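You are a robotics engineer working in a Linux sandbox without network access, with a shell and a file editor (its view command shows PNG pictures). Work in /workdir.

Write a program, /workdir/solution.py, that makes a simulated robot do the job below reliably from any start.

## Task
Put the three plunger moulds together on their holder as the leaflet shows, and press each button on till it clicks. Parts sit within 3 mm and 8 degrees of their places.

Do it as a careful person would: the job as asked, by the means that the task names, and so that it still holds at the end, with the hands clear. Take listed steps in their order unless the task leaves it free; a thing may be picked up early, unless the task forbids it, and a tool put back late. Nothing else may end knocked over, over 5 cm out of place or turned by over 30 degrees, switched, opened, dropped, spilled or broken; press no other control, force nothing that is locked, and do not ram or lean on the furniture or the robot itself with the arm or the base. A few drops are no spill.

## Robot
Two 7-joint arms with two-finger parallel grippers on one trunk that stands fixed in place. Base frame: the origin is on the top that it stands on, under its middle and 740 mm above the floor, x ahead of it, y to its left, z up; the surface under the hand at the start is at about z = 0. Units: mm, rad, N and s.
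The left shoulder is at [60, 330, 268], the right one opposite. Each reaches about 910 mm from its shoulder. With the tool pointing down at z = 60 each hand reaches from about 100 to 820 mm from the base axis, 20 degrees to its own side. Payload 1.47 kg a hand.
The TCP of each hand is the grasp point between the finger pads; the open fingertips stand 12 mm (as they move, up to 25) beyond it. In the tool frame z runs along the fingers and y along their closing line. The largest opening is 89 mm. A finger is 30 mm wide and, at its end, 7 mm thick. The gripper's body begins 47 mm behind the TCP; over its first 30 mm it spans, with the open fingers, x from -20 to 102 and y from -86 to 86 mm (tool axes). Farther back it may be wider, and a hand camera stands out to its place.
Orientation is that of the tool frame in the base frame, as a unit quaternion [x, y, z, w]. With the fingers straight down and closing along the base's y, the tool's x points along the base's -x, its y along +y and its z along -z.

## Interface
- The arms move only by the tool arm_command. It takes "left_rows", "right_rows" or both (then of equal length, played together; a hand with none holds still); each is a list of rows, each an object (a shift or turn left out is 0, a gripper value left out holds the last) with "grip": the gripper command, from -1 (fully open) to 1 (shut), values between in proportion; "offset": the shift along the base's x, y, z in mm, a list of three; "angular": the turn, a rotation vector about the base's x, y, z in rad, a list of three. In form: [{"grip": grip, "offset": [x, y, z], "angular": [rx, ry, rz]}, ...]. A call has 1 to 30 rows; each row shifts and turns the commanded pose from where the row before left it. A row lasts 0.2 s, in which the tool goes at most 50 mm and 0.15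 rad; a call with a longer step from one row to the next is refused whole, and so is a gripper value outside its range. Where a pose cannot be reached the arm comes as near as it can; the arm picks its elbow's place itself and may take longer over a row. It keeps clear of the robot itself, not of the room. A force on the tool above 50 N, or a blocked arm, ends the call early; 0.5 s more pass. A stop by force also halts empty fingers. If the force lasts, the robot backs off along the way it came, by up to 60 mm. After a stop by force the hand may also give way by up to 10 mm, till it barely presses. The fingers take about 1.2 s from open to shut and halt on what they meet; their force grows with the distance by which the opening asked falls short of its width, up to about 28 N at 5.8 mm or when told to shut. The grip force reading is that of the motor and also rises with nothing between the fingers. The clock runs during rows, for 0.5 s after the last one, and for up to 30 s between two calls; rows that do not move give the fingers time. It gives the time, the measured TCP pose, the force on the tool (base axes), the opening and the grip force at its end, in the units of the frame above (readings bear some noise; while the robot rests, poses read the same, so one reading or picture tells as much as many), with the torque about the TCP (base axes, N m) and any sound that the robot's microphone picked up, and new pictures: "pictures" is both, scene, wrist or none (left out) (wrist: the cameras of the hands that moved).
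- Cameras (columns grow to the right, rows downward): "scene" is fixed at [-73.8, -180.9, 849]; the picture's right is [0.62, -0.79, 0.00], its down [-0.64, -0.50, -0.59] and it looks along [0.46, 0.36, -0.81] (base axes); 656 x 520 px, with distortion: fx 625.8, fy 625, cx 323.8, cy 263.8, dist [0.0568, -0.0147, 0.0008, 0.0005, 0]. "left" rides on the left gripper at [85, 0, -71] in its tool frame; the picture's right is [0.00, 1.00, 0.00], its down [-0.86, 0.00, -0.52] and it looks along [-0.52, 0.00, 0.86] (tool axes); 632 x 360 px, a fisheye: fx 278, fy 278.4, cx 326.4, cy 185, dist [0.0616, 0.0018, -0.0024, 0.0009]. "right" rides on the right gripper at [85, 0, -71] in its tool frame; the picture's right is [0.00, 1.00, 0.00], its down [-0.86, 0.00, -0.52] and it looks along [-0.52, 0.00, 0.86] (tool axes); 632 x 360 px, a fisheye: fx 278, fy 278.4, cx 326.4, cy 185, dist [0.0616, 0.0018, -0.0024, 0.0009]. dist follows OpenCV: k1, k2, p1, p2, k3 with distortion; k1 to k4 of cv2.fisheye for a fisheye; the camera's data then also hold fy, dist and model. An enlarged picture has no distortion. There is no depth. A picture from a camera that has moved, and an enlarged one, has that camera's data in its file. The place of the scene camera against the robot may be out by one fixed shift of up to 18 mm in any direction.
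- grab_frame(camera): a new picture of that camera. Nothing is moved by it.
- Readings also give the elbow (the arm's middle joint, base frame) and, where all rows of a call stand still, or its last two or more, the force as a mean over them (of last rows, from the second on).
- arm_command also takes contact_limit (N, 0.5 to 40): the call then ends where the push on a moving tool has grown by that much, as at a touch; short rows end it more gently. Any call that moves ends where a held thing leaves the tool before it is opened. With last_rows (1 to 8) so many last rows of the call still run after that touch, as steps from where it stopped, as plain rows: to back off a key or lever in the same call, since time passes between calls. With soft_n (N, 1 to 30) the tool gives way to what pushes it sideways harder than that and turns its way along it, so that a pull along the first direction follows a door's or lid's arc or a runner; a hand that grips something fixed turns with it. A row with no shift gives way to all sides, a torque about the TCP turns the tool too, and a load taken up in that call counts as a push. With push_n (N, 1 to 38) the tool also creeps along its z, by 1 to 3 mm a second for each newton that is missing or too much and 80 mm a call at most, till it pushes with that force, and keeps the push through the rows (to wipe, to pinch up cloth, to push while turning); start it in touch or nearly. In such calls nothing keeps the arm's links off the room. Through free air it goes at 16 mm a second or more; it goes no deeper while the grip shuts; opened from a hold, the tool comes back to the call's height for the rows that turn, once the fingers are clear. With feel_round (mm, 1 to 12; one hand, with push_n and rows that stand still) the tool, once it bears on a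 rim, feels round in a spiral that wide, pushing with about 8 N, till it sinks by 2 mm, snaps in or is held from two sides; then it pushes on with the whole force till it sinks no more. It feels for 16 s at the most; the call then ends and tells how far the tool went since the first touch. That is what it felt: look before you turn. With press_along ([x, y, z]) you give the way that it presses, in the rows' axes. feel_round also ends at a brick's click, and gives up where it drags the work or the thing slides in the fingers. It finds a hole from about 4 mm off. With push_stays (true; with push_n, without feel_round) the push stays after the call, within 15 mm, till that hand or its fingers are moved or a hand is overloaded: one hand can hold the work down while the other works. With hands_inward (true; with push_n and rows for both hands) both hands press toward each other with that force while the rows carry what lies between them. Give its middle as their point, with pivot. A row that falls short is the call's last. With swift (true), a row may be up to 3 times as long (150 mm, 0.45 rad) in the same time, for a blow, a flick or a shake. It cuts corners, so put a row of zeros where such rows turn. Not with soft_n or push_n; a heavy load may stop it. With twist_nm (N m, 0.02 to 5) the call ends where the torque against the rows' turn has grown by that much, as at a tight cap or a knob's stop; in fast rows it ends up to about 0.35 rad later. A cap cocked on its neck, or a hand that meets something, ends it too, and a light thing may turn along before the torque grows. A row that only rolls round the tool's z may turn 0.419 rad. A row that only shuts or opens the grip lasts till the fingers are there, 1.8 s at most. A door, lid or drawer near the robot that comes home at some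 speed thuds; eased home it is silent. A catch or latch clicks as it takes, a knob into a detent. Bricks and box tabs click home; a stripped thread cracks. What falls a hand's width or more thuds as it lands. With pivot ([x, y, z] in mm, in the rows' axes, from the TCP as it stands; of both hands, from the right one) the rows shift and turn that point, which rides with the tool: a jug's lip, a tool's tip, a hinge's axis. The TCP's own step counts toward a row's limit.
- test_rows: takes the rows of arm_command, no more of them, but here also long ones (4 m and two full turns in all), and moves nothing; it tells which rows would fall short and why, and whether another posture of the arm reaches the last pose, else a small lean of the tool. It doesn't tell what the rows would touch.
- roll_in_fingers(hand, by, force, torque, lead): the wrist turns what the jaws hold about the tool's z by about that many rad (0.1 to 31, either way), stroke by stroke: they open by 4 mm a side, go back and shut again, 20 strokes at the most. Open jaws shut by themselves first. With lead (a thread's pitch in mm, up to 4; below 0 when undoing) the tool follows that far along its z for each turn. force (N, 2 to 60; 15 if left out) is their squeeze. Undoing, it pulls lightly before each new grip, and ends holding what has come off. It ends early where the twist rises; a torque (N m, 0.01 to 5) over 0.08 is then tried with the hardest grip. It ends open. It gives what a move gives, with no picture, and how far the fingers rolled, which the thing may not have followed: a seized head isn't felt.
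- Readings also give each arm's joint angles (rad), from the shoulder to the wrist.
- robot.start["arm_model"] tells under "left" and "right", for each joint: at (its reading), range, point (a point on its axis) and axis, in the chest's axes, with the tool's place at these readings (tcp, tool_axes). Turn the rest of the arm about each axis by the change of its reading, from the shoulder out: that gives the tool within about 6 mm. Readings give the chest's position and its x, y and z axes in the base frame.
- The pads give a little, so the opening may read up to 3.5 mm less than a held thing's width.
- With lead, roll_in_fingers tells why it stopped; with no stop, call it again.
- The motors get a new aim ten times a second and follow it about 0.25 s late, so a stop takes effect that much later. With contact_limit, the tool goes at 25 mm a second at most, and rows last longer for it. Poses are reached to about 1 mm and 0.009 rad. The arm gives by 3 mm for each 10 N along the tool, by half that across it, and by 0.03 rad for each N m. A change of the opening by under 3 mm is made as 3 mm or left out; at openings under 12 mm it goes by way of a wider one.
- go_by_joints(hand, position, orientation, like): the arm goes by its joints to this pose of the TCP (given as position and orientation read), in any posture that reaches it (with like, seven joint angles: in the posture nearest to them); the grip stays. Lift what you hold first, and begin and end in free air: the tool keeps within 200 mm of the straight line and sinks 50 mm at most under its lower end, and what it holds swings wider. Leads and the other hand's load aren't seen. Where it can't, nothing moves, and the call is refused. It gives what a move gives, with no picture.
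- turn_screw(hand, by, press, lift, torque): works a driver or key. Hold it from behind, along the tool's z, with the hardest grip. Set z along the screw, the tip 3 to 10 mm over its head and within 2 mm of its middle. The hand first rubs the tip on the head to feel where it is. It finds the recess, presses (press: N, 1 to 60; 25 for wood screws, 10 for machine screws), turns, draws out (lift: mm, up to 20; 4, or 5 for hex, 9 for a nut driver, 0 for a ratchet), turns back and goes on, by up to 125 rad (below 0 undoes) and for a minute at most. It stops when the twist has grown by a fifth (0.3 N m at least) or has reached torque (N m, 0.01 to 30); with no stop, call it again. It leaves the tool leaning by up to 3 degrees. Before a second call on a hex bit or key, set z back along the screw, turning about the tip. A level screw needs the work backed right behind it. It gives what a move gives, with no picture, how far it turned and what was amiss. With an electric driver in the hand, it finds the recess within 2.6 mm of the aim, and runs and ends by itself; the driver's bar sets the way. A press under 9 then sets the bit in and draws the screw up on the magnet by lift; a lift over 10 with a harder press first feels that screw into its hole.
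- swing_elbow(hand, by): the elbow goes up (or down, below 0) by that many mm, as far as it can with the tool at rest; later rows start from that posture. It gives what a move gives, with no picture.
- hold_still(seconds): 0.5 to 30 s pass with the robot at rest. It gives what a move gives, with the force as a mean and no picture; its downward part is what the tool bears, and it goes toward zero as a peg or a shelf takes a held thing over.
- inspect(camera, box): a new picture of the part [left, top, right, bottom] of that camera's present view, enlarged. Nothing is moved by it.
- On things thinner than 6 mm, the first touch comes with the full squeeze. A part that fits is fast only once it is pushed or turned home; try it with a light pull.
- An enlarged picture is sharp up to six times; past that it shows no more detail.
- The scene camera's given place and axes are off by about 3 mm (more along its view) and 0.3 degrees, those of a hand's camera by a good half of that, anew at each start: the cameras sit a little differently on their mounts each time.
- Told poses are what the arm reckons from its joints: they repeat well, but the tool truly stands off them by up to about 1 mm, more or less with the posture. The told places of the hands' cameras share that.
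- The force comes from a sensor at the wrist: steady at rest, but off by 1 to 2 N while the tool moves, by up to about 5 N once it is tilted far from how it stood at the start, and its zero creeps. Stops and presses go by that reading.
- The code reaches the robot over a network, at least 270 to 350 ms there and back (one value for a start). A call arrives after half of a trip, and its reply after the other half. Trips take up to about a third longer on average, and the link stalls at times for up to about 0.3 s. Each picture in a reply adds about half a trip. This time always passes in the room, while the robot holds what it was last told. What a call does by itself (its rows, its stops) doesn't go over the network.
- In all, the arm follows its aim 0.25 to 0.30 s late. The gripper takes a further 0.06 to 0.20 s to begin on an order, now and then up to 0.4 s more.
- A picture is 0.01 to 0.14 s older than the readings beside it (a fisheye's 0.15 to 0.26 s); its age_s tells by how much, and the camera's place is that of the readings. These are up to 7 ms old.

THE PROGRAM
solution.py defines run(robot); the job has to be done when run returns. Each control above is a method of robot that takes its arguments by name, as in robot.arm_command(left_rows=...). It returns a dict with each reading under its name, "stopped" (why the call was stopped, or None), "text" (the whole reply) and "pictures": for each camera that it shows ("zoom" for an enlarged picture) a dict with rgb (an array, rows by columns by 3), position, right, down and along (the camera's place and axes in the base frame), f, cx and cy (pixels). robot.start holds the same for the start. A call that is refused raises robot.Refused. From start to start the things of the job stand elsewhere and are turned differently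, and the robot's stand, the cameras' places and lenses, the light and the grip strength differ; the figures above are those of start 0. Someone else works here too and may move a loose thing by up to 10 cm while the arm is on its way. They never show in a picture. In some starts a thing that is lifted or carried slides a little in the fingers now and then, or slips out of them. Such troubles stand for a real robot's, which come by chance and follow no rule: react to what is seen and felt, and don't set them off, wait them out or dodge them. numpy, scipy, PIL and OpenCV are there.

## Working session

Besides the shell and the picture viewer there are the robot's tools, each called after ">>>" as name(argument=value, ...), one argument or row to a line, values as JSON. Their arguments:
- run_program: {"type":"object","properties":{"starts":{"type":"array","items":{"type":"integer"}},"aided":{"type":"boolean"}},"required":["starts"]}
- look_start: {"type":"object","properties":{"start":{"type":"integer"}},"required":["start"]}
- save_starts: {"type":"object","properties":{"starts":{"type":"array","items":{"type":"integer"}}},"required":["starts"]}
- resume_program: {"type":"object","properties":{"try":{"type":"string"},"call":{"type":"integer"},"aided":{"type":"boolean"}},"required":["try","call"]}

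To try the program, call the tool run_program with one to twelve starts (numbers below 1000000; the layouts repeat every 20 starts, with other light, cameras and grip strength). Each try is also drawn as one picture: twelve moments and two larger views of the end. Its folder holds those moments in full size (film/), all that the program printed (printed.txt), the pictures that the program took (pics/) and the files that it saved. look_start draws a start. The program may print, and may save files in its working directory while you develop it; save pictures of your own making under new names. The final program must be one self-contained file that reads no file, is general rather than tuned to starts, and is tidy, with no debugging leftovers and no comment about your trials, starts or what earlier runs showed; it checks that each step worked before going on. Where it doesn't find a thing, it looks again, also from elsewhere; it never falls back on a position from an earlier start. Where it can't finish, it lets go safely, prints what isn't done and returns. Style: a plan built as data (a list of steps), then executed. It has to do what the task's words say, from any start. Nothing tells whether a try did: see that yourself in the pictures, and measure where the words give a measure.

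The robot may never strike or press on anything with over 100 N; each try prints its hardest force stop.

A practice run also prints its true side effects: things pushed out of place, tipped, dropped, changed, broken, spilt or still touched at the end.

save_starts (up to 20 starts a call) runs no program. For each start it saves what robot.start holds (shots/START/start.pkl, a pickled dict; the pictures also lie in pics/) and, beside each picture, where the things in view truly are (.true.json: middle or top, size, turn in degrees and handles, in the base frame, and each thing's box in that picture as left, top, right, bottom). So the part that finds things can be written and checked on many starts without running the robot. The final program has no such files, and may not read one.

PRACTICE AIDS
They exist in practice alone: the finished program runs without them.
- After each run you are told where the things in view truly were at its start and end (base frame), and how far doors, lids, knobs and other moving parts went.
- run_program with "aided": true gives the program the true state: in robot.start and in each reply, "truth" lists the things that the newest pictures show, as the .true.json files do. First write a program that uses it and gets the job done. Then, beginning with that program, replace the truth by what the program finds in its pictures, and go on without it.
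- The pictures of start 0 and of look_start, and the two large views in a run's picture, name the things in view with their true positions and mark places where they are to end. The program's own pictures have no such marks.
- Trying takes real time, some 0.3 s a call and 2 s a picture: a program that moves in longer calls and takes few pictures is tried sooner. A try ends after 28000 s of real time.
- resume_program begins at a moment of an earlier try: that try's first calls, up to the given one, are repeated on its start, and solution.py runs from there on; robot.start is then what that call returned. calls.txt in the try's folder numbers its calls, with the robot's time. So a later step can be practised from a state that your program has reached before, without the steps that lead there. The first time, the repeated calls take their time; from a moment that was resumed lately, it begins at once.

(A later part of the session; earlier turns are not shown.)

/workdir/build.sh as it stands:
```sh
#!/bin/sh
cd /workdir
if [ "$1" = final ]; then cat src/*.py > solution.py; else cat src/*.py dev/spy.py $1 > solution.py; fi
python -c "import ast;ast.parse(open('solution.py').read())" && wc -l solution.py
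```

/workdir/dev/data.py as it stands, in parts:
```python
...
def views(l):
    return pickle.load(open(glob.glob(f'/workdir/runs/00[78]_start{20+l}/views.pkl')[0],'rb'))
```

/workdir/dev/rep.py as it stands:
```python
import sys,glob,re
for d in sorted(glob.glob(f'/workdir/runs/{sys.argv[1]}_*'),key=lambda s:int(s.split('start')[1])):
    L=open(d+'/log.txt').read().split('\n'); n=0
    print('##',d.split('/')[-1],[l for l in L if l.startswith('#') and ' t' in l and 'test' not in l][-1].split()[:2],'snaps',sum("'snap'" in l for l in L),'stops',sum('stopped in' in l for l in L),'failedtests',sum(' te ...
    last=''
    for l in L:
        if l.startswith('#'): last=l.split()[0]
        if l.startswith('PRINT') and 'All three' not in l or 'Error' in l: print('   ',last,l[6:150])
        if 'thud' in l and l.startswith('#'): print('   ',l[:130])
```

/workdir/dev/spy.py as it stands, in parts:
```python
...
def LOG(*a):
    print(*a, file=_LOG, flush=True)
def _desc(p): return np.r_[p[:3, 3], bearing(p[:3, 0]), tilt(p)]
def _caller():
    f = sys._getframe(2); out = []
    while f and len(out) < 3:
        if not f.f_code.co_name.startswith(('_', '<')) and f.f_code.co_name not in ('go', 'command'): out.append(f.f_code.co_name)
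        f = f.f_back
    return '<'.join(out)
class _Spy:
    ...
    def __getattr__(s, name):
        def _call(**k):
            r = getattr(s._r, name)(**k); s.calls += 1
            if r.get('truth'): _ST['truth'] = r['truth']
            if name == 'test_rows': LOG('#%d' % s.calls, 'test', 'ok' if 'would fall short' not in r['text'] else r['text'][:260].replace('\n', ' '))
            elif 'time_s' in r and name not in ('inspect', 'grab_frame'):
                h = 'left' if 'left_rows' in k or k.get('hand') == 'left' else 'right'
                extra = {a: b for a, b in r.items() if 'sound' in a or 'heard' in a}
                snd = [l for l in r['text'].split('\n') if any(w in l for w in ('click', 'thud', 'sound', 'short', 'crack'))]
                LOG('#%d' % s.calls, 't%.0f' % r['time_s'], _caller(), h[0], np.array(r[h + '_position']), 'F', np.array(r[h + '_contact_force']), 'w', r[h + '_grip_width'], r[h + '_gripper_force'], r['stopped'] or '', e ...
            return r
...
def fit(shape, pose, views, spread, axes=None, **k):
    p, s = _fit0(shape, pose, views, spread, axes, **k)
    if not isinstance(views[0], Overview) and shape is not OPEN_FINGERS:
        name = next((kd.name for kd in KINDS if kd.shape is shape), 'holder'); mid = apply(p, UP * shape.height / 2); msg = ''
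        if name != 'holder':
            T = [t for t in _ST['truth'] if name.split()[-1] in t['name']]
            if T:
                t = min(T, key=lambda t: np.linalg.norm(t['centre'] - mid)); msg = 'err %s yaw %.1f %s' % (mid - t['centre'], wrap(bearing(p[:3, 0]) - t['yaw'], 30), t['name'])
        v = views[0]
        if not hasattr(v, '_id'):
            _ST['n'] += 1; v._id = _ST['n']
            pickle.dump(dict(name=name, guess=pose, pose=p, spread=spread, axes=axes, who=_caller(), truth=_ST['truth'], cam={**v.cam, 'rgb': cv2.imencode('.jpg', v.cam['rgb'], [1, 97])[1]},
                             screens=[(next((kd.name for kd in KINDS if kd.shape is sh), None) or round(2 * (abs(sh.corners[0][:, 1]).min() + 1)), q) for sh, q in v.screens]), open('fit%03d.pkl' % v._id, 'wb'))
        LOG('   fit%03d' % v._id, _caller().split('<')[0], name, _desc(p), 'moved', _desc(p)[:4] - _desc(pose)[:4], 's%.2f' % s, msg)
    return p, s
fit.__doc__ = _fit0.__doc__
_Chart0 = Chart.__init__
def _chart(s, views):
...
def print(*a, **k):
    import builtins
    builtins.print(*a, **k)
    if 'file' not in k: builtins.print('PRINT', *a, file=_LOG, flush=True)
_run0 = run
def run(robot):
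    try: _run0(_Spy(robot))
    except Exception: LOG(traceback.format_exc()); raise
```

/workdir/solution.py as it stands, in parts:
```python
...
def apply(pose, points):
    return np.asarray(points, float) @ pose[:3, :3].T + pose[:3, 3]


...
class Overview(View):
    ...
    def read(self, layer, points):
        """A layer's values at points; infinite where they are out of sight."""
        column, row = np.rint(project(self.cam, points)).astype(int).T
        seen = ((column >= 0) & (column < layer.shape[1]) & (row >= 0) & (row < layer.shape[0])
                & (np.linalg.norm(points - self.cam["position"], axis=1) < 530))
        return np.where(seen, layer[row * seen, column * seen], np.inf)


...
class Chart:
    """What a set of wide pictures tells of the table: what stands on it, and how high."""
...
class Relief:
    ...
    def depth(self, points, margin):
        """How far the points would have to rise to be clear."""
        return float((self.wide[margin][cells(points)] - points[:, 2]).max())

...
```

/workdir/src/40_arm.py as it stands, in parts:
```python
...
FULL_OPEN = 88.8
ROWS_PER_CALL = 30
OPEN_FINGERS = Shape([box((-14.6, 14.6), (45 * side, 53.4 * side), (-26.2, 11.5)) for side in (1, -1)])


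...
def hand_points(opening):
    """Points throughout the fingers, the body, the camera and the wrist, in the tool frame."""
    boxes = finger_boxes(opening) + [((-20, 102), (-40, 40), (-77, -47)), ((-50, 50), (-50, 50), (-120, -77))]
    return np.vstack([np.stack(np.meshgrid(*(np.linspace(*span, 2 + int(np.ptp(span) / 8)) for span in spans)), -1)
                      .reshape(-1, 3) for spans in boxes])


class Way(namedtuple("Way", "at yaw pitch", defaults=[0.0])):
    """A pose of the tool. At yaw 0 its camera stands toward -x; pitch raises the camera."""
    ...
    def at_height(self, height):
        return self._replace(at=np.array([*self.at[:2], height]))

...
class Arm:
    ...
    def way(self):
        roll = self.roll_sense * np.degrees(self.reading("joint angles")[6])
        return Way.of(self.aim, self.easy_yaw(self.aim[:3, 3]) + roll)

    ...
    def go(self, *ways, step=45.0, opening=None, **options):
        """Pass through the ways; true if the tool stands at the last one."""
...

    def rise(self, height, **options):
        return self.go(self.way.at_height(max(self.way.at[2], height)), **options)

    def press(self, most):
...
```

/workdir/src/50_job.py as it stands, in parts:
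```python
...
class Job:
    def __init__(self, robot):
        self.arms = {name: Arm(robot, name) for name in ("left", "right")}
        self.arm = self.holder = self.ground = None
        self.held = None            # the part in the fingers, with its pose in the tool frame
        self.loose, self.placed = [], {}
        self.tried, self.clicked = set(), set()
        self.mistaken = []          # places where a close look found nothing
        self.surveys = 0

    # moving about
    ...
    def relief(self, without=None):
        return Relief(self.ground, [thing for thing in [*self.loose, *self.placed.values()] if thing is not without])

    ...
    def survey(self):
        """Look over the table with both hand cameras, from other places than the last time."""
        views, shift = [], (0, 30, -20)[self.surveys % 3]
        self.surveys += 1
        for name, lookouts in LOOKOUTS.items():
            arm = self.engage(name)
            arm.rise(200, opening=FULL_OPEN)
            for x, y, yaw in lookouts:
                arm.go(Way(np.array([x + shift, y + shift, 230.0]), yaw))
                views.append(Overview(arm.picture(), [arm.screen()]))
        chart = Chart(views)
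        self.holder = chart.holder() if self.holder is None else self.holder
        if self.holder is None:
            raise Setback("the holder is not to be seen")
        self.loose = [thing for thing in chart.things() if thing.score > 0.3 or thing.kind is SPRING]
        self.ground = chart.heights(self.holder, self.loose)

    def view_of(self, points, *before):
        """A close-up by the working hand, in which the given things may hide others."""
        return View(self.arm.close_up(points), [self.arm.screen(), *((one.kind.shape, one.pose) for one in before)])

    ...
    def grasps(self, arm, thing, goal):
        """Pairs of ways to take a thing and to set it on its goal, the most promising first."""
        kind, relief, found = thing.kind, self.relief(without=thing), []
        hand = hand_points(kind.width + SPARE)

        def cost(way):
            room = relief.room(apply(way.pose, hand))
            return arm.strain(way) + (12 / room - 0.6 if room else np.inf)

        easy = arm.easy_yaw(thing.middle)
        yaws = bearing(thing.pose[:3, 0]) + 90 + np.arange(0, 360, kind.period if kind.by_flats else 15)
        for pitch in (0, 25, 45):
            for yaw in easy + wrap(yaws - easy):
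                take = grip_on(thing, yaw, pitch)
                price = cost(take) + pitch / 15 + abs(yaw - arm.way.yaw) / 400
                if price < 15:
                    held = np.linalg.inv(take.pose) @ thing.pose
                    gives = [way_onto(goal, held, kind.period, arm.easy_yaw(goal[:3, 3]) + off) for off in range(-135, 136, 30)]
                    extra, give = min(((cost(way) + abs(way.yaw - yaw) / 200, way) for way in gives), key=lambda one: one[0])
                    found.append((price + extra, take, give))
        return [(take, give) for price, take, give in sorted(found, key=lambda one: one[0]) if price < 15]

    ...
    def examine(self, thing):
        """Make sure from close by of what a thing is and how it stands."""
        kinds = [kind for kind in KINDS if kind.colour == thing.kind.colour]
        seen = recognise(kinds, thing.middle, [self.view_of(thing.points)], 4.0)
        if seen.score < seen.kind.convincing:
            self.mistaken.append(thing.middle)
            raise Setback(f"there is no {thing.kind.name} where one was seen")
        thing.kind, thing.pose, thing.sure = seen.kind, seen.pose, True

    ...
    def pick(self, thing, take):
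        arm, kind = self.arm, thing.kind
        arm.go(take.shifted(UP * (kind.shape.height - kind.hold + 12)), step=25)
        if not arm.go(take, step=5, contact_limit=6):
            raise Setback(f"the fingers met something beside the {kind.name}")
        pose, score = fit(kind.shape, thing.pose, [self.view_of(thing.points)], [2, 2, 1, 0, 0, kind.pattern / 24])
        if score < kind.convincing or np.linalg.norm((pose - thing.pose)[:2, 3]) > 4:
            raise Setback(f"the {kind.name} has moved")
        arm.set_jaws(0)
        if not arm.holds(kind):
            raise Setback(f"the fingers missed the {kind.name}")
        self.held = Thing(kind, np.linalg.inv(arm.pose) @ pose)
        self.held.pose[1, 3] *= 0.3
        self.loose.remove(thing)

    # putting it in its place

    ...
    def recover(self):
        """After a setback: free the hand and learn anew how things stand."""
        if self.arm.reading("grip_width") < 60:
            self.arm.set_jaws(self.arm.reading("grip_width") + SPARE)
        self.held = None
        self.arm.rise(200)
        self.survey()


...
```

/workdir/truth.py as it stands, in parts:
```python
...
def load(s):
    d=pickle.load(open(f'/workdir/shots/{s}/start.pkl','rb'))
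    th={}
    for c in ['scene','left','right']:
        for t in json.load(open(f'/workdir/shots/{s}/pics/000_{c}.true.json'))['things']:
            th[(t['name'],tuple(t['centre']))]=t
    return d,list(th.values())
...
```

View /workdir/pics/a.png

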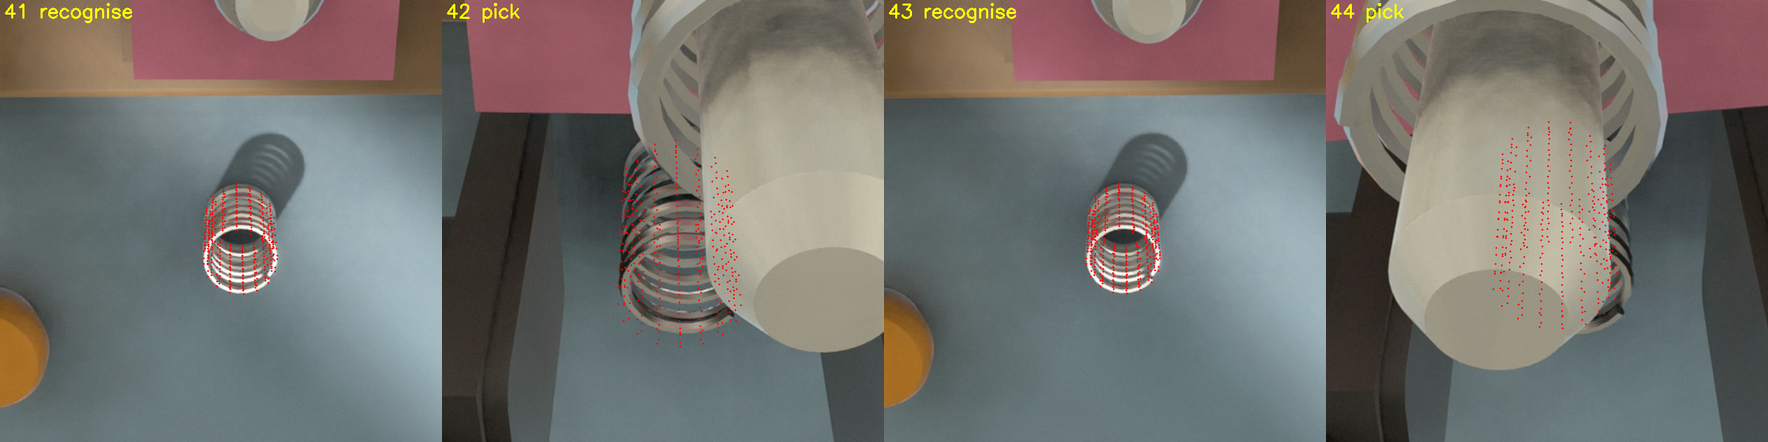

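```bash
cd /workdir && python - <<'E'
s=open('src/40_arm.py').read()
s=s.replace("[((-20, 102), (-40, 40), (-77, -47)),","[((-20, 102), (-40, 40), (-77, -40)),")
s=s.replace('''    def rise(self, height, **options):
        return self.go(self.way.at_height(max(self.way.at[2], height)), **options)
''','''    def rise(self, height, step=45.0):
        if self.way.at[2] < height - 3:
            self.go(self.way.at_height(height), step=step)
''')
s=s.replace('''ROWS_PER_CALL = 30
''','''ROWS_PER_CALL = 30
LENS = np.array([85.0, 0.0, -71.0])     # in the tool frame
''')
open('src/40_arm.py','w').write(s)
s=open('src/50_job.py').read()
s=s.replace('''            arm.rise(200, opening=FULL_OPEN)
''','''            arm.rise(200)
''').replace("arm.go(Way(np.array([x + shift, y + shift, 230.0]), yaw))","arm.go(Way(np.array([x + shift, y + shift, 230.0]), yaw), opening=FULL_OPEN)")
s=s.replace('''                price = cost(take) + pitch / 15 + abs(yaw - arm.way.yaw) / 400
''','''                hidden = relief.depth(np.linspace(apply(take.pose, LENS), thing.middle, 25)[:20], 8) > -4
                failures = sum(np.linalg.norm(way.at - take.at) < 25 and abs(way.yaw - yaw) < 20 for way in self.failed)
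                price = cost(take) + pitch / 15 + abs(yaw - arm.way.yaw) / 400 + 3 * hidden + 2 * failures
''')
s=s.replace('''        self.surveys = 0
''','''        self.failed = []            # ways in which a part could not be taken
        self.surveys = 0
''',1)
s=s.replace('''        arm, kind = self.arm, thing.kind
        arm.go(take.shifted''','''        arm, kind = self.arm, thing.kind
        self.failed.append(take)
        arm.go(take.shifted''')
s=s.replace('''        self.loose.remove(thing)
''','''        self.loose.remove(thing)
        self.failed.pop()
''')
s=s.replace("fit(kind.shape, thing.pose, [self.view_of(thing.points)], [2, 2, 1, 0, 0, kind.pattern / 24])","fit(kind.shape, thing.pose, [self.view_of(thing.points, *self.placed.values())],\n                          [2, 2, 1, 0, 0, kind.pattern / 24])")
s=s.replace("recognise(kinds, thing.middle, [self.view_of(thing.points)], 4.0)","recognise(kinds, thing.middle, [self.view_of(thing.points, *self.placed.values())], 4.0)")
open('src/50_job.py','w').write(s)
s=open('dev/spy.py').read()
s=s.replace("if not f.f_code.co_name.startswith(('_', '<')) and f.f_code.co_name not in ('go', 'command')","if not f.f_code.co_name.startswith(('_', '<')) and f.f_code.co_name not in ('go', 'command', 'call')")
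s=s.replace("            if r.get('truth'): _ST['truth'] = r['truth']\n","""            if r.get('truth'):
                _ST['truth'] = r['truth']
                for t in r['truth'] if name == 'grab_frame' else []:
                    z = {'stamp': (32, 42), 'cup': (15, 30), 'spring': (10, 55), 'button': (8, 74)}.get(t['name'].split()[-1])
                    key = str(t['name']) + str(t['centre'])
                    if z and key not in _ST and (t['centre'][2] not in z or len(t) > _ST.setdefault('keys', len(t))): _ST[key] = 1; LOG('ODD', {a: b for a, b in t.items() if a != 'box'})
""")
s=s.replace("        LOG('   fit%03d'","        if 'recognise' not in _caller(): LOG('   fit%03d'")
s=s.replace("_Chart0 = Chart.__init__","""_rec0 = recognise
def recognise(kinds, at, views, doubt, **k):
    t = _rec0(kinds, at, views, doubt, **k)
    if not isinstance(views[0], Overview):
        T = min(_ST['truth'], key=lambda q: np.linalg.norm(q['centre'] - t.middle), default=None)
        LOG('   fit%03d examine' % views[0]._id, t.kind.name, _desc(t.pose), 's%.2f' % t.score, T and 'err %s %s' % (t.middle - T['centre'], T['name']))
    return t
_Chart0 = Chart.__init__""")
open('dev/spy.py','w').write(s)
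s=open('dev/rep.py').read()
s=s.replace("        if 'thud' in l","        if l.startswith('ODD'): print('   ',l[:170])\n        if 'thud' in l")
open('dev/rep.py','w').write(s)
E
./build.sh; python -m pyflakes solution.py 2>&1 | head; python -c "
import pickle;print(pickle.load(open('runs/012_start40/fit041.pkl','rb'))['truth'][:2])"
```

```text
1105 solution.py
python3.13: No module named pyflakes
[{'name': 'round stamp', 'centre': [343.0, 215.0, 42.0], 'size': [30.0, 30.0, 64.0], 'yaw': -28.0, 'tilt': 0, 'foot_top_z': [10.0, 74.0]}, {'name': 'round mould cup', 'centre': [344.0, 215.0, 30.0], 'size': [36.0, 36.0, 30.0], 'yaw': 169.0, 'tilt': 0, 'foot_top_z': [15.0, 45.0]}]
```

```bash
cd /workdir && python - <<'E'
s=open('dev/spy.py').read()
s=s.replace("or len(t) > _ST.setdefault('keys', len(t)))","or t['tilt'] > 2)")
s=s.replace("except Exception: LOG(traceback.format_exc()); raise","except Exception as e: LOG(traceback.format_exc()); print('CRASH', repr(e))")
s=s.replace("""    builtins.print(*a, **k)
    if 'file' not in k:""","""    if 'file' in k or 'Not done' in str(a) or 'CRASH' in str(a): builtins.print(*[str(x)[:60] for x in a] if 'file' not in k else a, **k)
    if 'file' not in k:""")
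open('dev/spy.py','w').write(s)
E
./build.sh
```

```text
1105 solution.py
```

>>> run_program(
  starts=[41,43,47,48,49,50,51,52,53,54,55,56],
  aided=true,
)

```text
start 41: the program ran to its end; ended at 240 s after 125 calls; force stops 0; side effects: none; picture: runs/013_start41/film.png
truly, at the start (base frame, mm): round stamp middle [411.0, 297.0, 32.0], turned 0.0 degrees; round mould cup middle [75.0, 56.0, 15.0], turned 10.0 degrees; mould spring middle [436.0, 16.0, 10.0], turned -1.0 degrees; square stamp middle [96.0, 228.0, 32.0], turned 161.0 degrees; square mould cup middle [158.0, 133.0, 15.0], turned -52.0 degrees; mould spring middle [446.0, -122.0, 10.0], turned -154.0 degrees; hexagon stamp middle [435.0, 226.0, 32.0], turned -96.0 degrees; hexagon mould cup middle [496.0, -55.0, 15.0], turned -25.0 degrees; mould spring middle [205.0, 74.0, 10.0], turned -149.0 degrees; mould button middle [419.0, 393.0, 8.0], turned -31.0 degrees; mould button middle [404.0, 112.0, 8.0], turned -91.0 degrees; mould button middle [241.0, 124.0, 8.0], turned 70.0 degrees; leaflet middle [603.0, 211.0, 133.0], turned -91.0 degrees; press barrel middle [433.0, -240.0, 44.0], turned -90.0 degrees; press die middle [343.0, -190.0, 4.0], turned -90.0 degrees; press die middle [258.0, -190.0, 4.0], turned -90.0 degrees
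truly, at the end (base frame, mm): round stamp middle [343.0, 216.0, 42.0], turned 8.0 degrees; round mould cup middle [75.0, 56.0, 15.0], turned 10.0 degrees; mould spring middle [436.0, 16.0, 10.0], turned -1.0 degrees; square stamp middle [343.0, 140.0, 42.0], turned 90.0 degrees; square mould cup middle [158.0, 133.0, 15.0], turned -52.0 degrees; mould spring middle [446.0, -122.0, 10.0], turned -154.0 degrees; hexagon stamp middle [343.0, 64.0, 42.0], turned -90.0 degrees; hexagon mould cup middle [496.0, -55.0, 15.0], turned -25.0 degrees; mould spring middle [205.0, 74.0, 10.0], turned -149.0 degrees; mould button middle [419.0, 393.0, 8.0], turned -31.0 degrees; mould button middle [404.0, 112.0, 8.0], turned -91.0 degrees; mould button middle [241.0, 124.0, 8.0], turned 70.0 degrees; press piston middle [338.0, -505.0, 35.0], turned -90.0 degrees; press barrel middle [433.0, -240.0, 44.0], turned -90.0 degrees; press die middle [343.0, -265.0, 4.0], turned -90.0 degrees; press ring middle [253.0, -265.0, 11.0], turned -60.0 degrees
Not done: put the round cup over its stamp; put the square c

start 43: the program ran to its end; ended at 383 s after 252 calls; force stops 0; side effects: none; picture: runs/013_start43/film.png
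truly, at the start (base frame, mm): round stamp middle [443.0, -54.0, 32.0], turned -28.0 degrees; round mould cup middle [225.0, -18.0, 15.0], turned 93.0 degrees; mould spring middle [343.0, -123.0, 10.0], turned -143.0 degrees; square stamp middle [469.0, 125.0, 32.0], turned 81.0 degrees; square mould cup middle [133.0, 21.0, 15.0], turned -133.0 degrees; mould spring middle [280.0, -11.0, 10.0], turned -126.0 degrees; hexagon stamp middle [271.0, 169.0, 32.0], turned 99.0 degrees; hexagon mould cup middle [442.0, -204.0, 15.0], turned -171.0 degrees; mould spring middle [205.0, 97.0, 10.0], turned -178.0 degrees; mould button middle [238.0, -136.0, 8.0], turned 152.0 degrees; mould button middle [352.0, -181.0, 8.0], turned -121.0 degrees; mould button middle [410.0, 215.0, 8.0], turned -89.0 degrees; leaflet middle [621.0, 18.0, 133.0], turned -91.0 degrees; press barrel middle [433.0, -340.0, 44.0], turned -90.0 degrees; press die middle [343.0, -290.0, 4.0], turned -90.0 degrees; press die middle [258.0, -290.0, 4.0], turned -90.0 degrees
truly, at the end (base frame, mm): round mould cup middle [343.0, 116.0, 30.0], turned 116.0 degrees; mould spring middle [342.0, 41.0, 55.0], turned -144.0 degrees; square stamp middle [343.0, 41.0, 42.0], turned 90.0 degrees; square mould cup middle [343.0, 40.0, 30.0], turned -180.0 degrees; mould spring middle [342.0, 116.0, 55.0], turned -70.0 degrees; hexagon stamp middle [344.0, -36.0, 42.0], turned 90.0 degrees; hexagon mould cup middle [343.0, -36.0, 30.0], turned -150.0 degrees; mould spring middle [343.0, -36.0, 55.0], turned 173.0 degrees; mould button middle [344.0, -36.0, 74.0], turned 144.0 degrees; mould button middle [343.0, 41.0, 74.0], turned -121.0 degrees; mould button middle [343.0, 116.0, 74.0], turned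 -80.0 degrees; press barrel middle [433.0, -340.0, 44.0], turned -90.0 degrees; press die middle [343.0, -365.0, 4.0], turned -90.0 degrees; press ring middle [253.0, -365.0, 11.0], turned -60.0 degrees; press die middle [343.0, -290.0, 4.0], turned -90.0 degrees; press piston middle [338.0, -605.0, 35.0], turned -90.0 degrees

start 47: the program ran to its end; ended at 504 s after 307 calls; force stops 0; side effects: none; picture: runs/013_start47/film.png
truly, at the start (base frame, mm): round stamp middle [328.0, 253.0, 32.0], turned -12.0 degrees; round mould cup middle [262.0, 138.0, 15.0], turned -135.0 degrees; mould spring middle [270.0, 194.0, 10.0], turned 164.0 degrees; square stamp middle [417.0, 94.0, 32.0], turned -7.0 degrees; square mould cup middle [244.0, -142.0, 15.0], turned -76.0 degrees; mould spring middle [199.0, 245.0, 10.0], turned -49.0 degrees; hexagon stamp middle [246.0, 18.0, 32.0], turned -100.0 degrees; hexagon mould cup middle [435.0, -9.0, 15.0], turned -150.0 degrees; mould spring middle [430.0, 324.0, 10.0], turned 33.0 degrees; mould button middle [397.0, -276.0, 8.0], turned -43.0 degrees; mould button middle [177.0, 151.0, 8.0], turned 26.0 degrees; mould button middle [93.0, -149.0, 8.0], turned 12.0 degrees; leaflet middle [618.0, -44.0, 133.0], turned -90.0 degrees; press die middle [343.0, -290.0, 4.0], turned -90.0 degrees; press barrel middle [433.0, -340.0, 44.0], turned -90.0 degrees; press die middle [258.0, -290.0, 4.0], turned -90.0 degrees
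truly, at the end (base frame, mm): round mould cup middle [344.0, 116.0, 30.0], turned -127.0 degrees; mould spring middle [344.0, -36.0, 55.0], turned 154.0 degrees; square mould cup middle [344.0, 40.0, 30.0], turned -91.0 degrees; mould spring middle [344.0, 116.0, 55.0], turned -12.0 degrees; hexagon stamp middle [344.0, -36.0, 42.0], turned -90.0 degrees; hexagon mould cup middle [344.0, -36.0, 30.0], turned -149.0 degrees; mould spring middle [344.0, 40.0, 55.0], turned 34.0 degrees; mould button middle [343.0, 117.0, 74.0], turned -49.0 degrees; mould button middle [344.0, -36.0, 74.0], turned 19.0 degrees; mould button middle [344.0, 41.0, 74.0], turned 11.0 degrees; press barrel middle [436.0, -344.0, 44.0], turned -93.0 degrees; press die middle [343.0, -365.0, 4.0], turned -90.0 degrees; press ring middle [253.0, -365.0, 11.0], turned -60.0 degrees; press die middle [343.0, -290.0, 4.0], turned -90.0 degrees; press piston middle [338.0, -605.0, 35.0], turned -90.0 degrees; press die middle [258.0, -290.0, 4.0], turned -90.0 degrees

start 48: the program ran to its end; ended at 465 s after 276 calls; force stops 0; side effects: none; picture: runs/013_start48/film.png
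truly, at the start (base frame, mm): round stamp middle [456.0, 304.0, 32.0], turned -97.0 degrees; round mould cup middle [281.0, 165.0, 15.0], turned -76.0 degrees; mould spring middle [339.0, 540.0, 10.0], turned 147.0 degrees; square stamp middle [145.0, 573.0, 32.0], turned 66.0 degrees; square mould cup middle [118.0, 196.0, 15.0], turned 108.0 degrees; mould spring middle [293.0, 488.0, 10.0], turned 160.0 degrees; hexagon stamp middle [457.0, 416.0, 32.0], turned -149.0 degrees; hexagon mould cup middle [200.0, 469.0, 15.0], turned -66.0 degrees; mould spring middle [201.0, 384.0, 10.0], turned 24.0 degrees; mould button middle [472.0, 194.0, 8.0], turned -110.0 degrees; mould button middle [228.0, 227.0, 8.0], turned -10.0 degrees; mould button middle [156.0, 105.0, 8.0], turned -139.0 degrees; press barrel middle [433.0, -40.0, 44.0], turned -90.0 degrees; leaflet middle [613.0, 370.0, 133.0], turned -89.0 degrees; press die middle [343.0, 10.0, 4.0], turned -90.0 degrees; press die middle [343.0, -65.0, 4.0], turned -90.0 degrees
truly, at the end (base frame, mm): round stamp middle [343.0, 416.0, 42.0], turned -80.0 degrees; round mould cup middle [343.0, 416.0, 30.0], turned -58.0 degrees; mould spring middle [344.0, 415.0, 55.0], turned 146.0 degrees; square stamp middle [343.0, 341.0, 42.0], turned 90.0 degrees; square mould cup middle [343.0, 341.0, 30.0], turned -180.0 degrees; mould spring middle [343.0, 264.0, 55.0], turned 116.0 degrees; hexagon stamp middle [343.0, 265.0, 42.0], turned -150.0 degrees; hexagon mould cup middle [343.0, 265.0, 30.0], turned -90.0 degrees; mould spring middle [344.0, 341.0, 55.0], turned 36.0 degrees; mould button middle [343.0, 341.0, 74.0], turned -33.0 degrees; mould button middle [343.0, 416.0, 74.0], turned -9.0 degrees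; mould button middle [343.0, 265.0, 74.0], turned -138.0 degrees; press piston middle [338.0, -305.0, 35.0], turned -90.0 degrees; leaflet middle [613.0, 370.0, 133.0], turned -89.0 degrees; leaflet middle [622.0, -190.0, 133.0], turned -90.0 degrees

start 49: the program ran to its end; ended at 368 s after 241 calls; force stops 0; side effects: none; picture: runs/013_start49/film.png
truly, at the start (base frame, mm): round stamp middle [249.0, 268.0, 32.0], turned -92.0 degrees; round mould cup middle [242.0, -81.0, 15.0], turned -141.0 degrees; mould spring middle [363.0, 110.0, 10.0], turned -14.0 degrees; square stamp middle [190.0, 36.0, 32.0], turned 141.0 degrees; square mould cup middle [324.0, -136.0, 15.0], turned 155.0 degrees; mould spring middle [159.0, 93.0, 10.0], turned 71.0 degrees; hexagon stamp middle [369.0, 208.0, 32.0], turned -49.0 degrees; hexagon mould cup middle [378.0, -67.0, 15.0], turned -90.0 degrees; mould spring middle [404.0, 150.0, 10.0], turned 90.0 degrees; mould button middle [385.0, -193.0, 8.0], turned 8.0 degrees; mould button middle [237.0, -157.0, 8.0], turned 132.0 degrees; mould button middle [368.0, 61.0, 8.0], turned 44.0 degrees; leaflet middle [572.0, 90.0, 133.0], turned -90.0 degrees; press barrel middle [383.0, -290.0, 44.0], turned -90.0 degrees
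truly, at the end (base frame, mm): round stamp middle [293.0, 166.0, 42.0], turned -83.0 degrees; round mould cup middle [293.0, 166.0, 30.0], turned -142.0 degrees; mould spring middle [293.0, 166.0, 55.0], turned -5.0 degrees; square mould cup middle [293.0, 90.0, 30.0], turned 180.0 degrees; mould spring middle [293.0, 13.0, 55.0], turned 58.0 degrees; hexagon stamp middle [293.0, 14.0, 42.0], turned -30.0 degrees; hexagon mould cup middle [293.0, 14.0, 30.0], turned -90.0 degrees; mould spring middle [293.0, 89.0, 55.0], turned 101.0 degrees; mould button middle [293.0, 90.0, 74.0], turned 5.0 degrees; mould button middle [293.0, 14.0, 74.0], turned 124.0 degrees; mould button middle [293.0, 166.0, 74.0], turned 37.0 degrees; press barrel middle [383.0, -290.0, 44.0], turned -90.0 degrees; press piston middle [288.0, -555.0, 35.0], turned -90.0 degrees; leaflet middle [572.0, -440.0, 133.0], turned -90.0 degrees; press die middle [293.0, -315.0, 4.0], turned -90.0 degrees; press ring middle [203.0, -315.0, 11.0], turned -60.0 degrees

start 50: the program ran to its end; ended at 400 s after 249 calls; force stops 0; side effects: none; picture: runs/013_start50/film.png
truly, at the start (base frame, mm): round stamp middle [407.0, 106.0, 32.0], turned -62.0 degrees; round mould cup middle [407.0, -223.0, 15.0], turned -36.0 degrees; mould spring middle [479.0, 295.0, 10.0], turned -93.0 degrees; square stamp middle [263.0, -88.0, 32.0], turned 28.0 degrees; square mould cup middle [237.0, -3.0, 15.0], turned 19.0 degrees; mould spring middle [382.0, 248.0, 10.0], turned -122.0 degrees; hexagon stamp middle [358.0, 304.0, 32.0], turned 24.0 degrees; hexagon mould cup middle [419.0, -56.0, 15.0], turned 114.0 degrees; mould spring middle [228.0, -202.0, 10.0], turned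 41.0 degrees; mould button middle [157.0, -35.0, 8.0], turned -80.0 degrees; mould button middle [160.0, 163.0, 8.0], turned -69.0 degrees; mould button middle [434.0, 185.0, 8.0], turned -175.0 degrees; leaflet middle [622.0, 40.0, 133.0], turned -90.0 degrees; press barrel middle [433.0, -340.0, 44.0], turned -90.0 degrees; press die middle [343.0, -290.0, 4.0], turned -90.0 degrees; press die middle [258.0, -290.0, 4.0], turned -90.0 degrees
truly, at the end (base frame, mm): round mould cup middle [343.0, 115.0, 30.0], turned -28.0 degrees; mould spring middle [342.0, -37.0, 55.0], turned -112.0 degrees; square mould cup middle [342.0, 39.0, 30.0], turned 0.0 degrees; mould spring middle [342.0, 38.0, 55.0], turned -115.0 degrees; hexagon stamp middle [343.0, -37.0, 42.0], turned 30.0 degrees; hexagon mould cup middle [342.0, -37.0, 30.0], turned 90.0 degrees; mould spring middle [342.0, 115.0, 55.0], turned 39.0 degrees; mould button middle [343.0, -37.0, 74.0], turned -88.0 degrees; mould button middle [342.0, 39.0, 74.0], turned -69.0 degrees; mould button middle [342.0, 116.0, 74.0], turned -168.0 degrees; press barrel middle [433.0, -340.0, 44.0], turned -90.0 degrees; press die middle [343.0, -365.0, 4.0], turned -90.0 degrees; press ring middle [253.0, -365.0, 11.0], turned -60.0 degrees; press die middle [343.0, -290.0, 4.0], turned -90.0 degrees; press piston middle [338.0, -605.0, 35.0], turned -90.0 degrees; press die middle [258.0, -290.0, 4.0], turned -90.0 degrees

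start 51: the program ran to its end; ended at 376 s after 242 calls; force stops 0; side effects: none; picture: runs/013_start51/film.png
truly, at the start (base frame, mm): round stamp middle [289.0, -145.0, 32.0], turned 85.0 degrees; round mould cup middle [279.0, 109.0, 15.0], turned -165.0 degrees; mould spring middle [232.0, 136.0, 10.0], turned 176.0 degrees; square stamp middle [481.0, 117.0, 32.0], turned -6.0 degrees; square mould cup middle [394.0, -174.0, 15.0], turned -154.0 degrees; mould spring middle [334.0, 312.0, 10.0], turned 157.0 degrees; hexagon stamp middle [465.0, 237.0, 32.0], turned 157.0 degrees; hexagon mould cup middle [188.0, -23.0, 15.0], turned 128.0 degrees; mould spring middle [440.0, -67.0, 10.0], turned -140.0 degrees; mould button middle [193.0, 43.0, 8.0], turned -154.0 degrees; mould button middle [221.0, -97.0, 8.0], turned 158.0 degrees; mould button middle [427.0, -21.0, 8.0], turned 104.0 degrees; leaflet middle [617.0, 7.0, 133.0], turned -90.0 degrees; press barrel middle [433.0, -340.0, 44.0], turned -90.0 degrees; press die middle [343.0, -290.0, 4.0], turned -90.0 degrees; press die middle [258.0, -290.0, 4.0], turned -90.0 degrees
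truly, at the end (base frame, mm): round mould cup middle [344.0, 117.0, 30.0], turned -112.0 degrees; mould spring middle [344.0, 117.0, 55.0], turned -177.0 degrees; square mould cup middle [344.0, 41.0, 30.0], turned -180.0 degrees; mould spring middle [345.0, 41.0, 55.0], turned 151.0 degrees; hexagon stamp middle [344.0, -36.0, 42.0], turned 150.0 degrees; hexagon mould cup middle [344.0, -36.0, 30.0], turned 150.0 degrees; mould spring middle [344.0, -36.0, 55.0], turned -143.0 degrees; mould button middle [344.0, -36.0, 74.0], turned -162.0 degrees; mould button middle [344.0, 41.0, 74.0], turned 157.0 degrees; mould button middle [344.0, 116.0, 74.0], turned 96.0 degrees; press barrel middle [433.0, -340.0, 44.0], turned -90.0 degrees; press die middle [343.0, -365.0, 4.0], turned -90.0 degrees; press ring middle [253.0, -365.0, 11.0], turned -60.0 degrees; press die middle [343.0, -290.0, 4.0], turned -90.0 degrees; press piston middle [338.0, -605.0, 35.0], turned -90.0 degrees; press die middle [258.0, -290.0, 4.0], turned -90.0 degrees

start 52: the program ran to its end; ended at 436 s after 278 calls; force stops 0; side effects: none; picture: runs/013_start52/film.png
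truly, at the start (base frame, mm): round stamp middle [192.0, 80.0, 32.0], turned -36.0 degrees; round mould cup middle [241.0, 7.0, 15.0], turned -97.0 degrees; mould spring middle [257.0, 121.0, 10.0], turned 162.0 degrees; square stamp middle [331.0, 237.0, 32.0], turned 168.0 degrees; square mould cup middle [387.0, -196.0, 15.0], turned 109.0 degrees; mould spring middle [489.0, 99.0, 10.0], turned 86.0 degrees; hexagon stamp middle [237.0, -194.0, 32.0], turned 151.0 degrees; hexagon mould cup middle [429.0, 76.0, 15.0], turned 60.0 degrees; mould spring middle [274.0, 69.0, 10.0], turned 104.0 degrees; mould button middle [418.0, -45.0, 8.0], turned 67.0 degrees; mould button middle [202.0, -71.0, 8.0], turned 15.0 degrees; mould button middle [289.0, -94.0, 8.0], turned -72.0 degrees; press barrel middle [433.0, -340.0, 44.0], turned -90.0 degrees; press die middle [343.0, -290.0, 4.0], turned -90.0 degrees; leaflet middle [622.0, 40.0, 133.0], turned -90.0 degrees; press die middle [258.0, -290.0, 4.0], turned -90.0 degrees
truly, at the end (base frame, mm): round mould cup middle [343.0, 116.0, 30.0], turned -106.0 degrees; mould spring middle [343.0, 40.0, 55.0], turned 164.0 degrees; square mould cup middle [343.0, 40.0, 30.0], turned 90.0 degrees; mould spring middle [343.0, 117.0, 55.0], turned 120.0 degrees; hexagon stamp middle [344.0, -36.0, 42.0], turned 150.0 degrees; hexagon mould cup middle [344.0, -36.0, 30.0], turned 89.0 degrees; mould spring middle [344.0, -35.0, 55.0], turned 135.0 degrees; mould button middle [344.0, 117.0, 74.0], turned 61.0 degrees; mould button middle [344.0, 40.0, 74.0], turned 14.0 degrees; mould button middle [344.0, -36.0, 74.0], turned -65.0 degrees; press barrel middle [433.0, -340.0, 44.0], turned -90.0 degrees; press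 die middle [343.0, -365.0, 4.0], turned -90.0 degrees; press ring middle [253.0, -365.0, 11.0], turned -60.0 degrees; press die middle [343.0, -290.0, 4.0], turned -90.0 degrees; press piston middle [338.0, -605.0, 35.0], turned -90.0 degrees; press die middle [258.0, -290.0, 4.0], turned -90.0 degrees

start 53: the program ran to its end; ended at 382 s after 248 calls; force stops 0; side effects: none; picture: runs/013_start53/film.png
truly, at the start (base frame, mm): round stamp middle [335.0, 254.0, 32.0], turned 155.0 degrees; round mould cup middle [170.0, 48.0, 15.0], turned 64.0 degrees; mould spring middle [131.0, 251.0, 10.0], turned 175.0 degrees; square stamp middle [414.0, 30.0, 32.0], turned 61.0 degrees; square mould cup middle [400.0, -204.0, 15.0], turned 99.0 degrees; mould spring middle [306.0, 316.0, 10.0], turned -80.0 degrees; hexagon stamp middle [187.0, 124.0, 32.0], turned -38.0 degrees; hexagon mould cup middle [268.0, 82.0, 15.0], turned -85.0 degrees; mould spring middle [395.0, 208.0, 10.0], turned -60.0 degrees; mould button middle [242.0, 8.0, 8.0], turned -21.0 degrees; mould button middle [255.0, 138.0, 8.0], turned 2.0 degrees; mould button middle [222.0, -57.0, 8.0], turned 35.0 degrees; leaflet middle [584.0, 113.0, 133.0], turned -88.0 degrees; press die middle [343.0, -290.0, 4.0], turned -90.0 degrees; press barrel middle [433.0, -340.0, 44.0], turned -90.0 degrees; press die middle [258.0, -290.0, 4.0], turned -90.0 degrees
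truly, at the end (base frame, mm): round stamp middle [342.0, 116.0, 42.0], turned 163.0 degrees; round mould cup middle [343.0, 116.0, 30.0], turned 57.0 degrees; mould spring middle [343.0, -35.0, 55.0], turned -45.0 degrees; square stamp middle [343.0, 40.0, 42.0], turned 90.0 degrees; square mould cup middle [343.0, 40.0, 30.0], turned 90.0 degrees; mould spring middle [343.0, 40.0, 55.0], turned -78.0 degrees; hexagon stamp middle [344.0, -36.0, 42.0], turned -30.0 degrees; hexagon mould cup middle [343.0, -36.0, 30.0], turned -30.0 degrees; mould spring middle [343.0, 116.0, 55.0], turned -62.0 degrees; mould button middle [343.0, 40.0, 74.0], turned -22.0 degrees; mould button middle [342.0, 116.0, 74.0], turned -5.0 degrees; mould button middle [344.0, -36.0, 74.0], turned 28.0 degrees; press barrel middle [433.0, -340.0, 44.0], turned -90.0 degrees; press die middle [343.0, -365.0, 4.0], turned -90.0 degrees; press ring middle [253.0, -365.0, 11.0], turned -60.0 degrees; press die middle [343.0, -290.0, 4.0], turned -90.0 degrees

start 54: the program ran to its end; ended at 412 s after 245 calls; force stops 0; side effects: none; picture: runs/013_start54/film.png
truly, at the start (base frame, mm): round stamp middle [121.0, 115.0, 32.0], turned 161.0 degrees; round mould cup middle [469.0, 26.0, 15.0], turned -95.0 degrees; mould spring middle [201.0, 192.0, 10.0], turned -22.0 degrees; square stamp middle [407.0, 312.0, 32.0], turned 146.0 degrees; square mould cup middle [272.0, -118.0, 15.0], turned -14.0 degrees; mould spring middle [69.0, 210.0, 10.0], turned -87.0 degrees; hexagon stamp middle [237.0, 366.0, 32.0], turned -110.0 degrees; hexagon mould cup middle [250.0, 153.0, 15.0], turned -91.0 degrees; mould spring middle [431.0, 212.0, 10.0],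 turned -113.0 degrees; mould button middle [246.0, 281.0, 8.0], turned -120.0 degrees; mould button middle [214.0, 31.0, 8.0], turned 111.0 degrees; mould button middle [482.0, 80.0, 8.0], turned 97.0 degrees; leaflet middle [624.0, 113.0, 133.0], turned -91.0 degrees; press die middle [343.0, -240.0, 4.0], turned -90.0 degrees; press barrel middle [433.0, -290.0, 44.0], turned -90.0 degrees
truly, at the end (base frame, mm): round mould cup middle [344.0, 166.0, 30.0], turned -65.0 degrees; mould spring middle [344.0, 13.0, 55.0], turned -30.0 degrees; square stamp middle [344.0, 91.0, 42.0], turned 180.0 degrees; square mould cup middle [343.0, 91.0, 30.0], turned 0.0 degrees; mould spring middle [343.0, 91.0, 55.0], turned 3.0 degrees; hexagon stamp middle [344.0, 14.0, 42.0], turned -90.0 degrees; hexagon mould cup middle [343.0, 14.0, 30.0], turned -91.0 degrees; mould spring middle [344.0, 166.0, 55.0], turned -114.0 degrees; mould button middle [344.0, 14.0, 74.0], turned -109.0 degrees; mould button middle [344.0, 91.0, 74.0], turned 115.0 degrees; mould button middle [344.0, 166.0, 74.0], turned 142.0 degrees; press barrel middle [433.0, -290.0, 44.0], turned -90.0 degrees; press piston middle [338.0, -555.0, 35.0], turned -90.0 degrees; press die middle [343.0, -315.0, 4.0], turned -90.0 degrees; press ring middle [253.0, -315.0, 11.0], turned -60.0 degrees; leaflet middle [622.0, -440.0, 133.0], turned -90.0 degrees

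start 55: the program ran to its end; ended at 362 s after 244 calls; force stops 0; side effects: none; picture: runs/013_start55/film.png
truly, at the start (base frame, mm): round stamp middle [239.0, 192.0, 32.0], turned -1.0 degrees; round mould cup middle [433.0, 45.0, 15.0], turned -172.0 degrees; mould spring middle [122.0, -107.0, 10.0], turned 172.0 degrees; square stamp middle [197.0, 117.0, 32.0], turned -124.0 degrees; square mould cup middle [63.0, -98.0, 15.0], turned -44.0 degrees; mould spring middle [292.0, -91.0, 10.0], turned -34.0 degrees; hexagon stamp middle [235.0, -163.0, 32.0], turned 177.0 degrees; hexagon mould cup middle [299.0, -231.0, 15.0], turned 3.0 degrees; mould spring middle [456.0, 135.0, 10.0], turned -110.0 degrees; mould button middle [254.0, 80.0, 8.0], turned 75.0 degrees; mould button middle [341.0, -148.0, 8.0], turned -64.0 degrees; mould button middle [410.0, -92.0, 8.0], turned -91.0 degrees; leaflet middle [608.0, 48.0, 133.0], turned -91.0 degrees; press barrel middle [433.0, -340.0, 44.0], turned -90.0 degrees; press die middle [343.0, -290.0, 4.0], turned -90.0 degrees; press die middle [258.0, -290.0, 4.0], turned -90.0 degrees
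truly, at the end (base frame, mm): round stamp middle [344.0, 116.0, 42.0], turned 7.0 degrees; round mould cup middle [344.0, 116.0, 30.0], turned -164.0 degrees; mould spring middle [344.0, 116.0, 55.0], turned 167.0 degrees; square stamp middle [344.0, 41.0, 42.0], turned -90.0 degrees; square mould cup middle [344.0, 40.0, 30.0], turned -90.0 degrees; mould spring middle [343.0, 40.0, 55.0], turned -20.0 degrees; hexagon stamp middle [343.0, -37.0, 42.0], turned 150.0 degrees; hexagon mould cup middle [344.0, -36.0, 30.0], turned 30.0 degrees; mould spring middle [343.0, -37.0, 55.0], turned -114.0 degrees; mould button middle [343.0, -37.0, 74.0], turned 83.0 degrees; mould button middle [344.0, 116.0, 74.0], turned -57.0 degrees; mould button middle [344.0, 41.0, 74.0], turned -92.0 degrees; press barrel middle [433.0, -340.0, 44.0], turned -90.0 degrees; press die middle [343.0, -365.0, 4.0], turned -90.0 degrees; press ring middle [253.0, -365.0, 11.0], turned -60.0 degrees; press die middle [343.0, -290.0, 4.0], turned -90.0 degrees

start 56: the program ran to its end; ended at 419 s after 251 calls; force stops 0; side effects: none; picture: runs/013_start56/film.png
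truly, at the start (base frame, mm): round stamp middle [425.0, 48.0, 32.0], turned 103.0 degrees; round mould cup middle [258.0, 24.0, 15.0], turned 32.0 degrees; mould spring middle [429.0, 117.0, 10.0], turned -149.0 degrees; square stamp middle [454.0, 173.0, 32.0], turned -3.0 degrees; square mould cup middle [134.0, 6.0, 15.0], turned 137.0 degrees; mould spring middle [290.0, 191.0, 10.0], turned 167.0 degrees; hexagon stamp middle [142.0, 124.0, 32.0], turned 98.0 degrees; hexagon mould cup middle [425.0, -38.0, 15.0], turned 77.0 degrees; mould spring middle [354.0, 233.0, 10.0], turned -120.0 degrees; mould button middle [315.0, 255.0, 8.0], turned 1.0 degrees; mould button middle [176.0, -126.0, 8.0], turned -65.0 degrees; mould button middle [308.0, -112.0, 8.0], turned 155.0 degrees; leaflet middle [622.0, 40.0, 133.0], turned -90.0 degrees; press barrel middle [433.0, -340.0, 44.0], turned -90.0 degrees; press die middle [343.0, -290.0, 4.0], turned -90.0 degrees
truly, at the end (base frame, mm): round mould cup middle [344.0, 116.0, 30.0], turned 55.0 degrees; mould spring middle [345.0, 40.0, 55.0], turned -151.0 degrees; square stamp middle [344.0, 40.0, 42.0], turned 0.0 degrees; square mould cup middle [344.0, 40.0, 30.0], turned 0.0 degrees; mould spring middle [344.0, -36.0, 55.0], turned -151.0 degrees; hexagon stamp middle [344.0, -36.0, 42.0], turned 90.0 degrees; hexagon mould cup middle [344.0, -36.0, 30.0], turned 31.0 degrees; mould spring middle [344.0, 116.0, 55.0], turned -111.0 degrees; mould button middle [344.0, -36.0, 74.0], turned -7.0 degrees; mould button middle [344.0, 40.0, 74.0], turned -67.0 degrees; mould button middle [343.0, 116.0, 74.0], turned 163.0 degrees; press barrel middle [433.0, -340.0, 44.0], turned -90.0 degrees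; press die middle [343.0, -365.0, 4.0], turned -90.0 degrees; press ring middle [253.0, -365.0, 11.0], turned -60.0 degrees; press die middle [343.0, -290.0, 4.0], turned -90.0 degrees; press piston middle [338.0, -605.0, 35.0], turned -90.0 degrees
```

```bash
cd /workdir; python dev/rep.py 013
```

```text
## 013_start41 ['#125', 't240'] snaps 0 stops 0 failedtests 3 surveys 3
    #74 To put the round cup over its stamp: there is no clear way to take the round cup.
    #97 To put the round cup over its stamp: there is no clear way to take the round cup.
    #122 To put the round cup over its stamp: there is no round cup where one was seen.
    #125 Not done: put the round cup over its stamp; put the square cup over its stamp; put the hexagon cup over its stamp; put a spring on the round mou
## 013_start43 ['#252', 't383'] snaps 3 stops 1 failedtests 0 surveys 1
## 013_start47 ['#307', 't504'] snaps 3 stops 3 failedtests 2 surveys 3
    #186 To put a button on the round mould: the fingers met something beside the button.
    #217 To put a button on the round mould: the fingers met something beside the button.
## 013_start48 ['#276', 't464'] snaps 3 stops 5 failedtests 4 surveys 2
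    #94 To put the square cup over its stamp: the way was blocked.
## 013_start49 ['#241', 't368'] snaps 3 stops 1 failedtests 0 surveys 1
## 013_start50 ['#249', 't400'] snaps 3 stops 1 failedtests 0 surveys 1
## 013_start51 ['#242', 't376'] snaps 3 stops 1 failedtests 0 surveys 1
## 013_start52 ['#278', 't436'] snaps 3 stops 2 failedtests 0 surveys 2
    #82 To put the round cup over its stamp: the round cup slipped out of the fingers.
## 013_start53 ['#248', 't382'] snaps 3 stops 0 failedtests 2 surveys 1
## 013_start54 ['#245', 't412'] snaps 3 stops 0 failedtests 2 surveys 1
## 013_start55 ['#244', 't362'] snaps 3 stops 2 failedtests 0 surveys 1
## 013_start56 ['#251', 't418'] snaps 3 stops 3 failedtests 4 surveys 1
```

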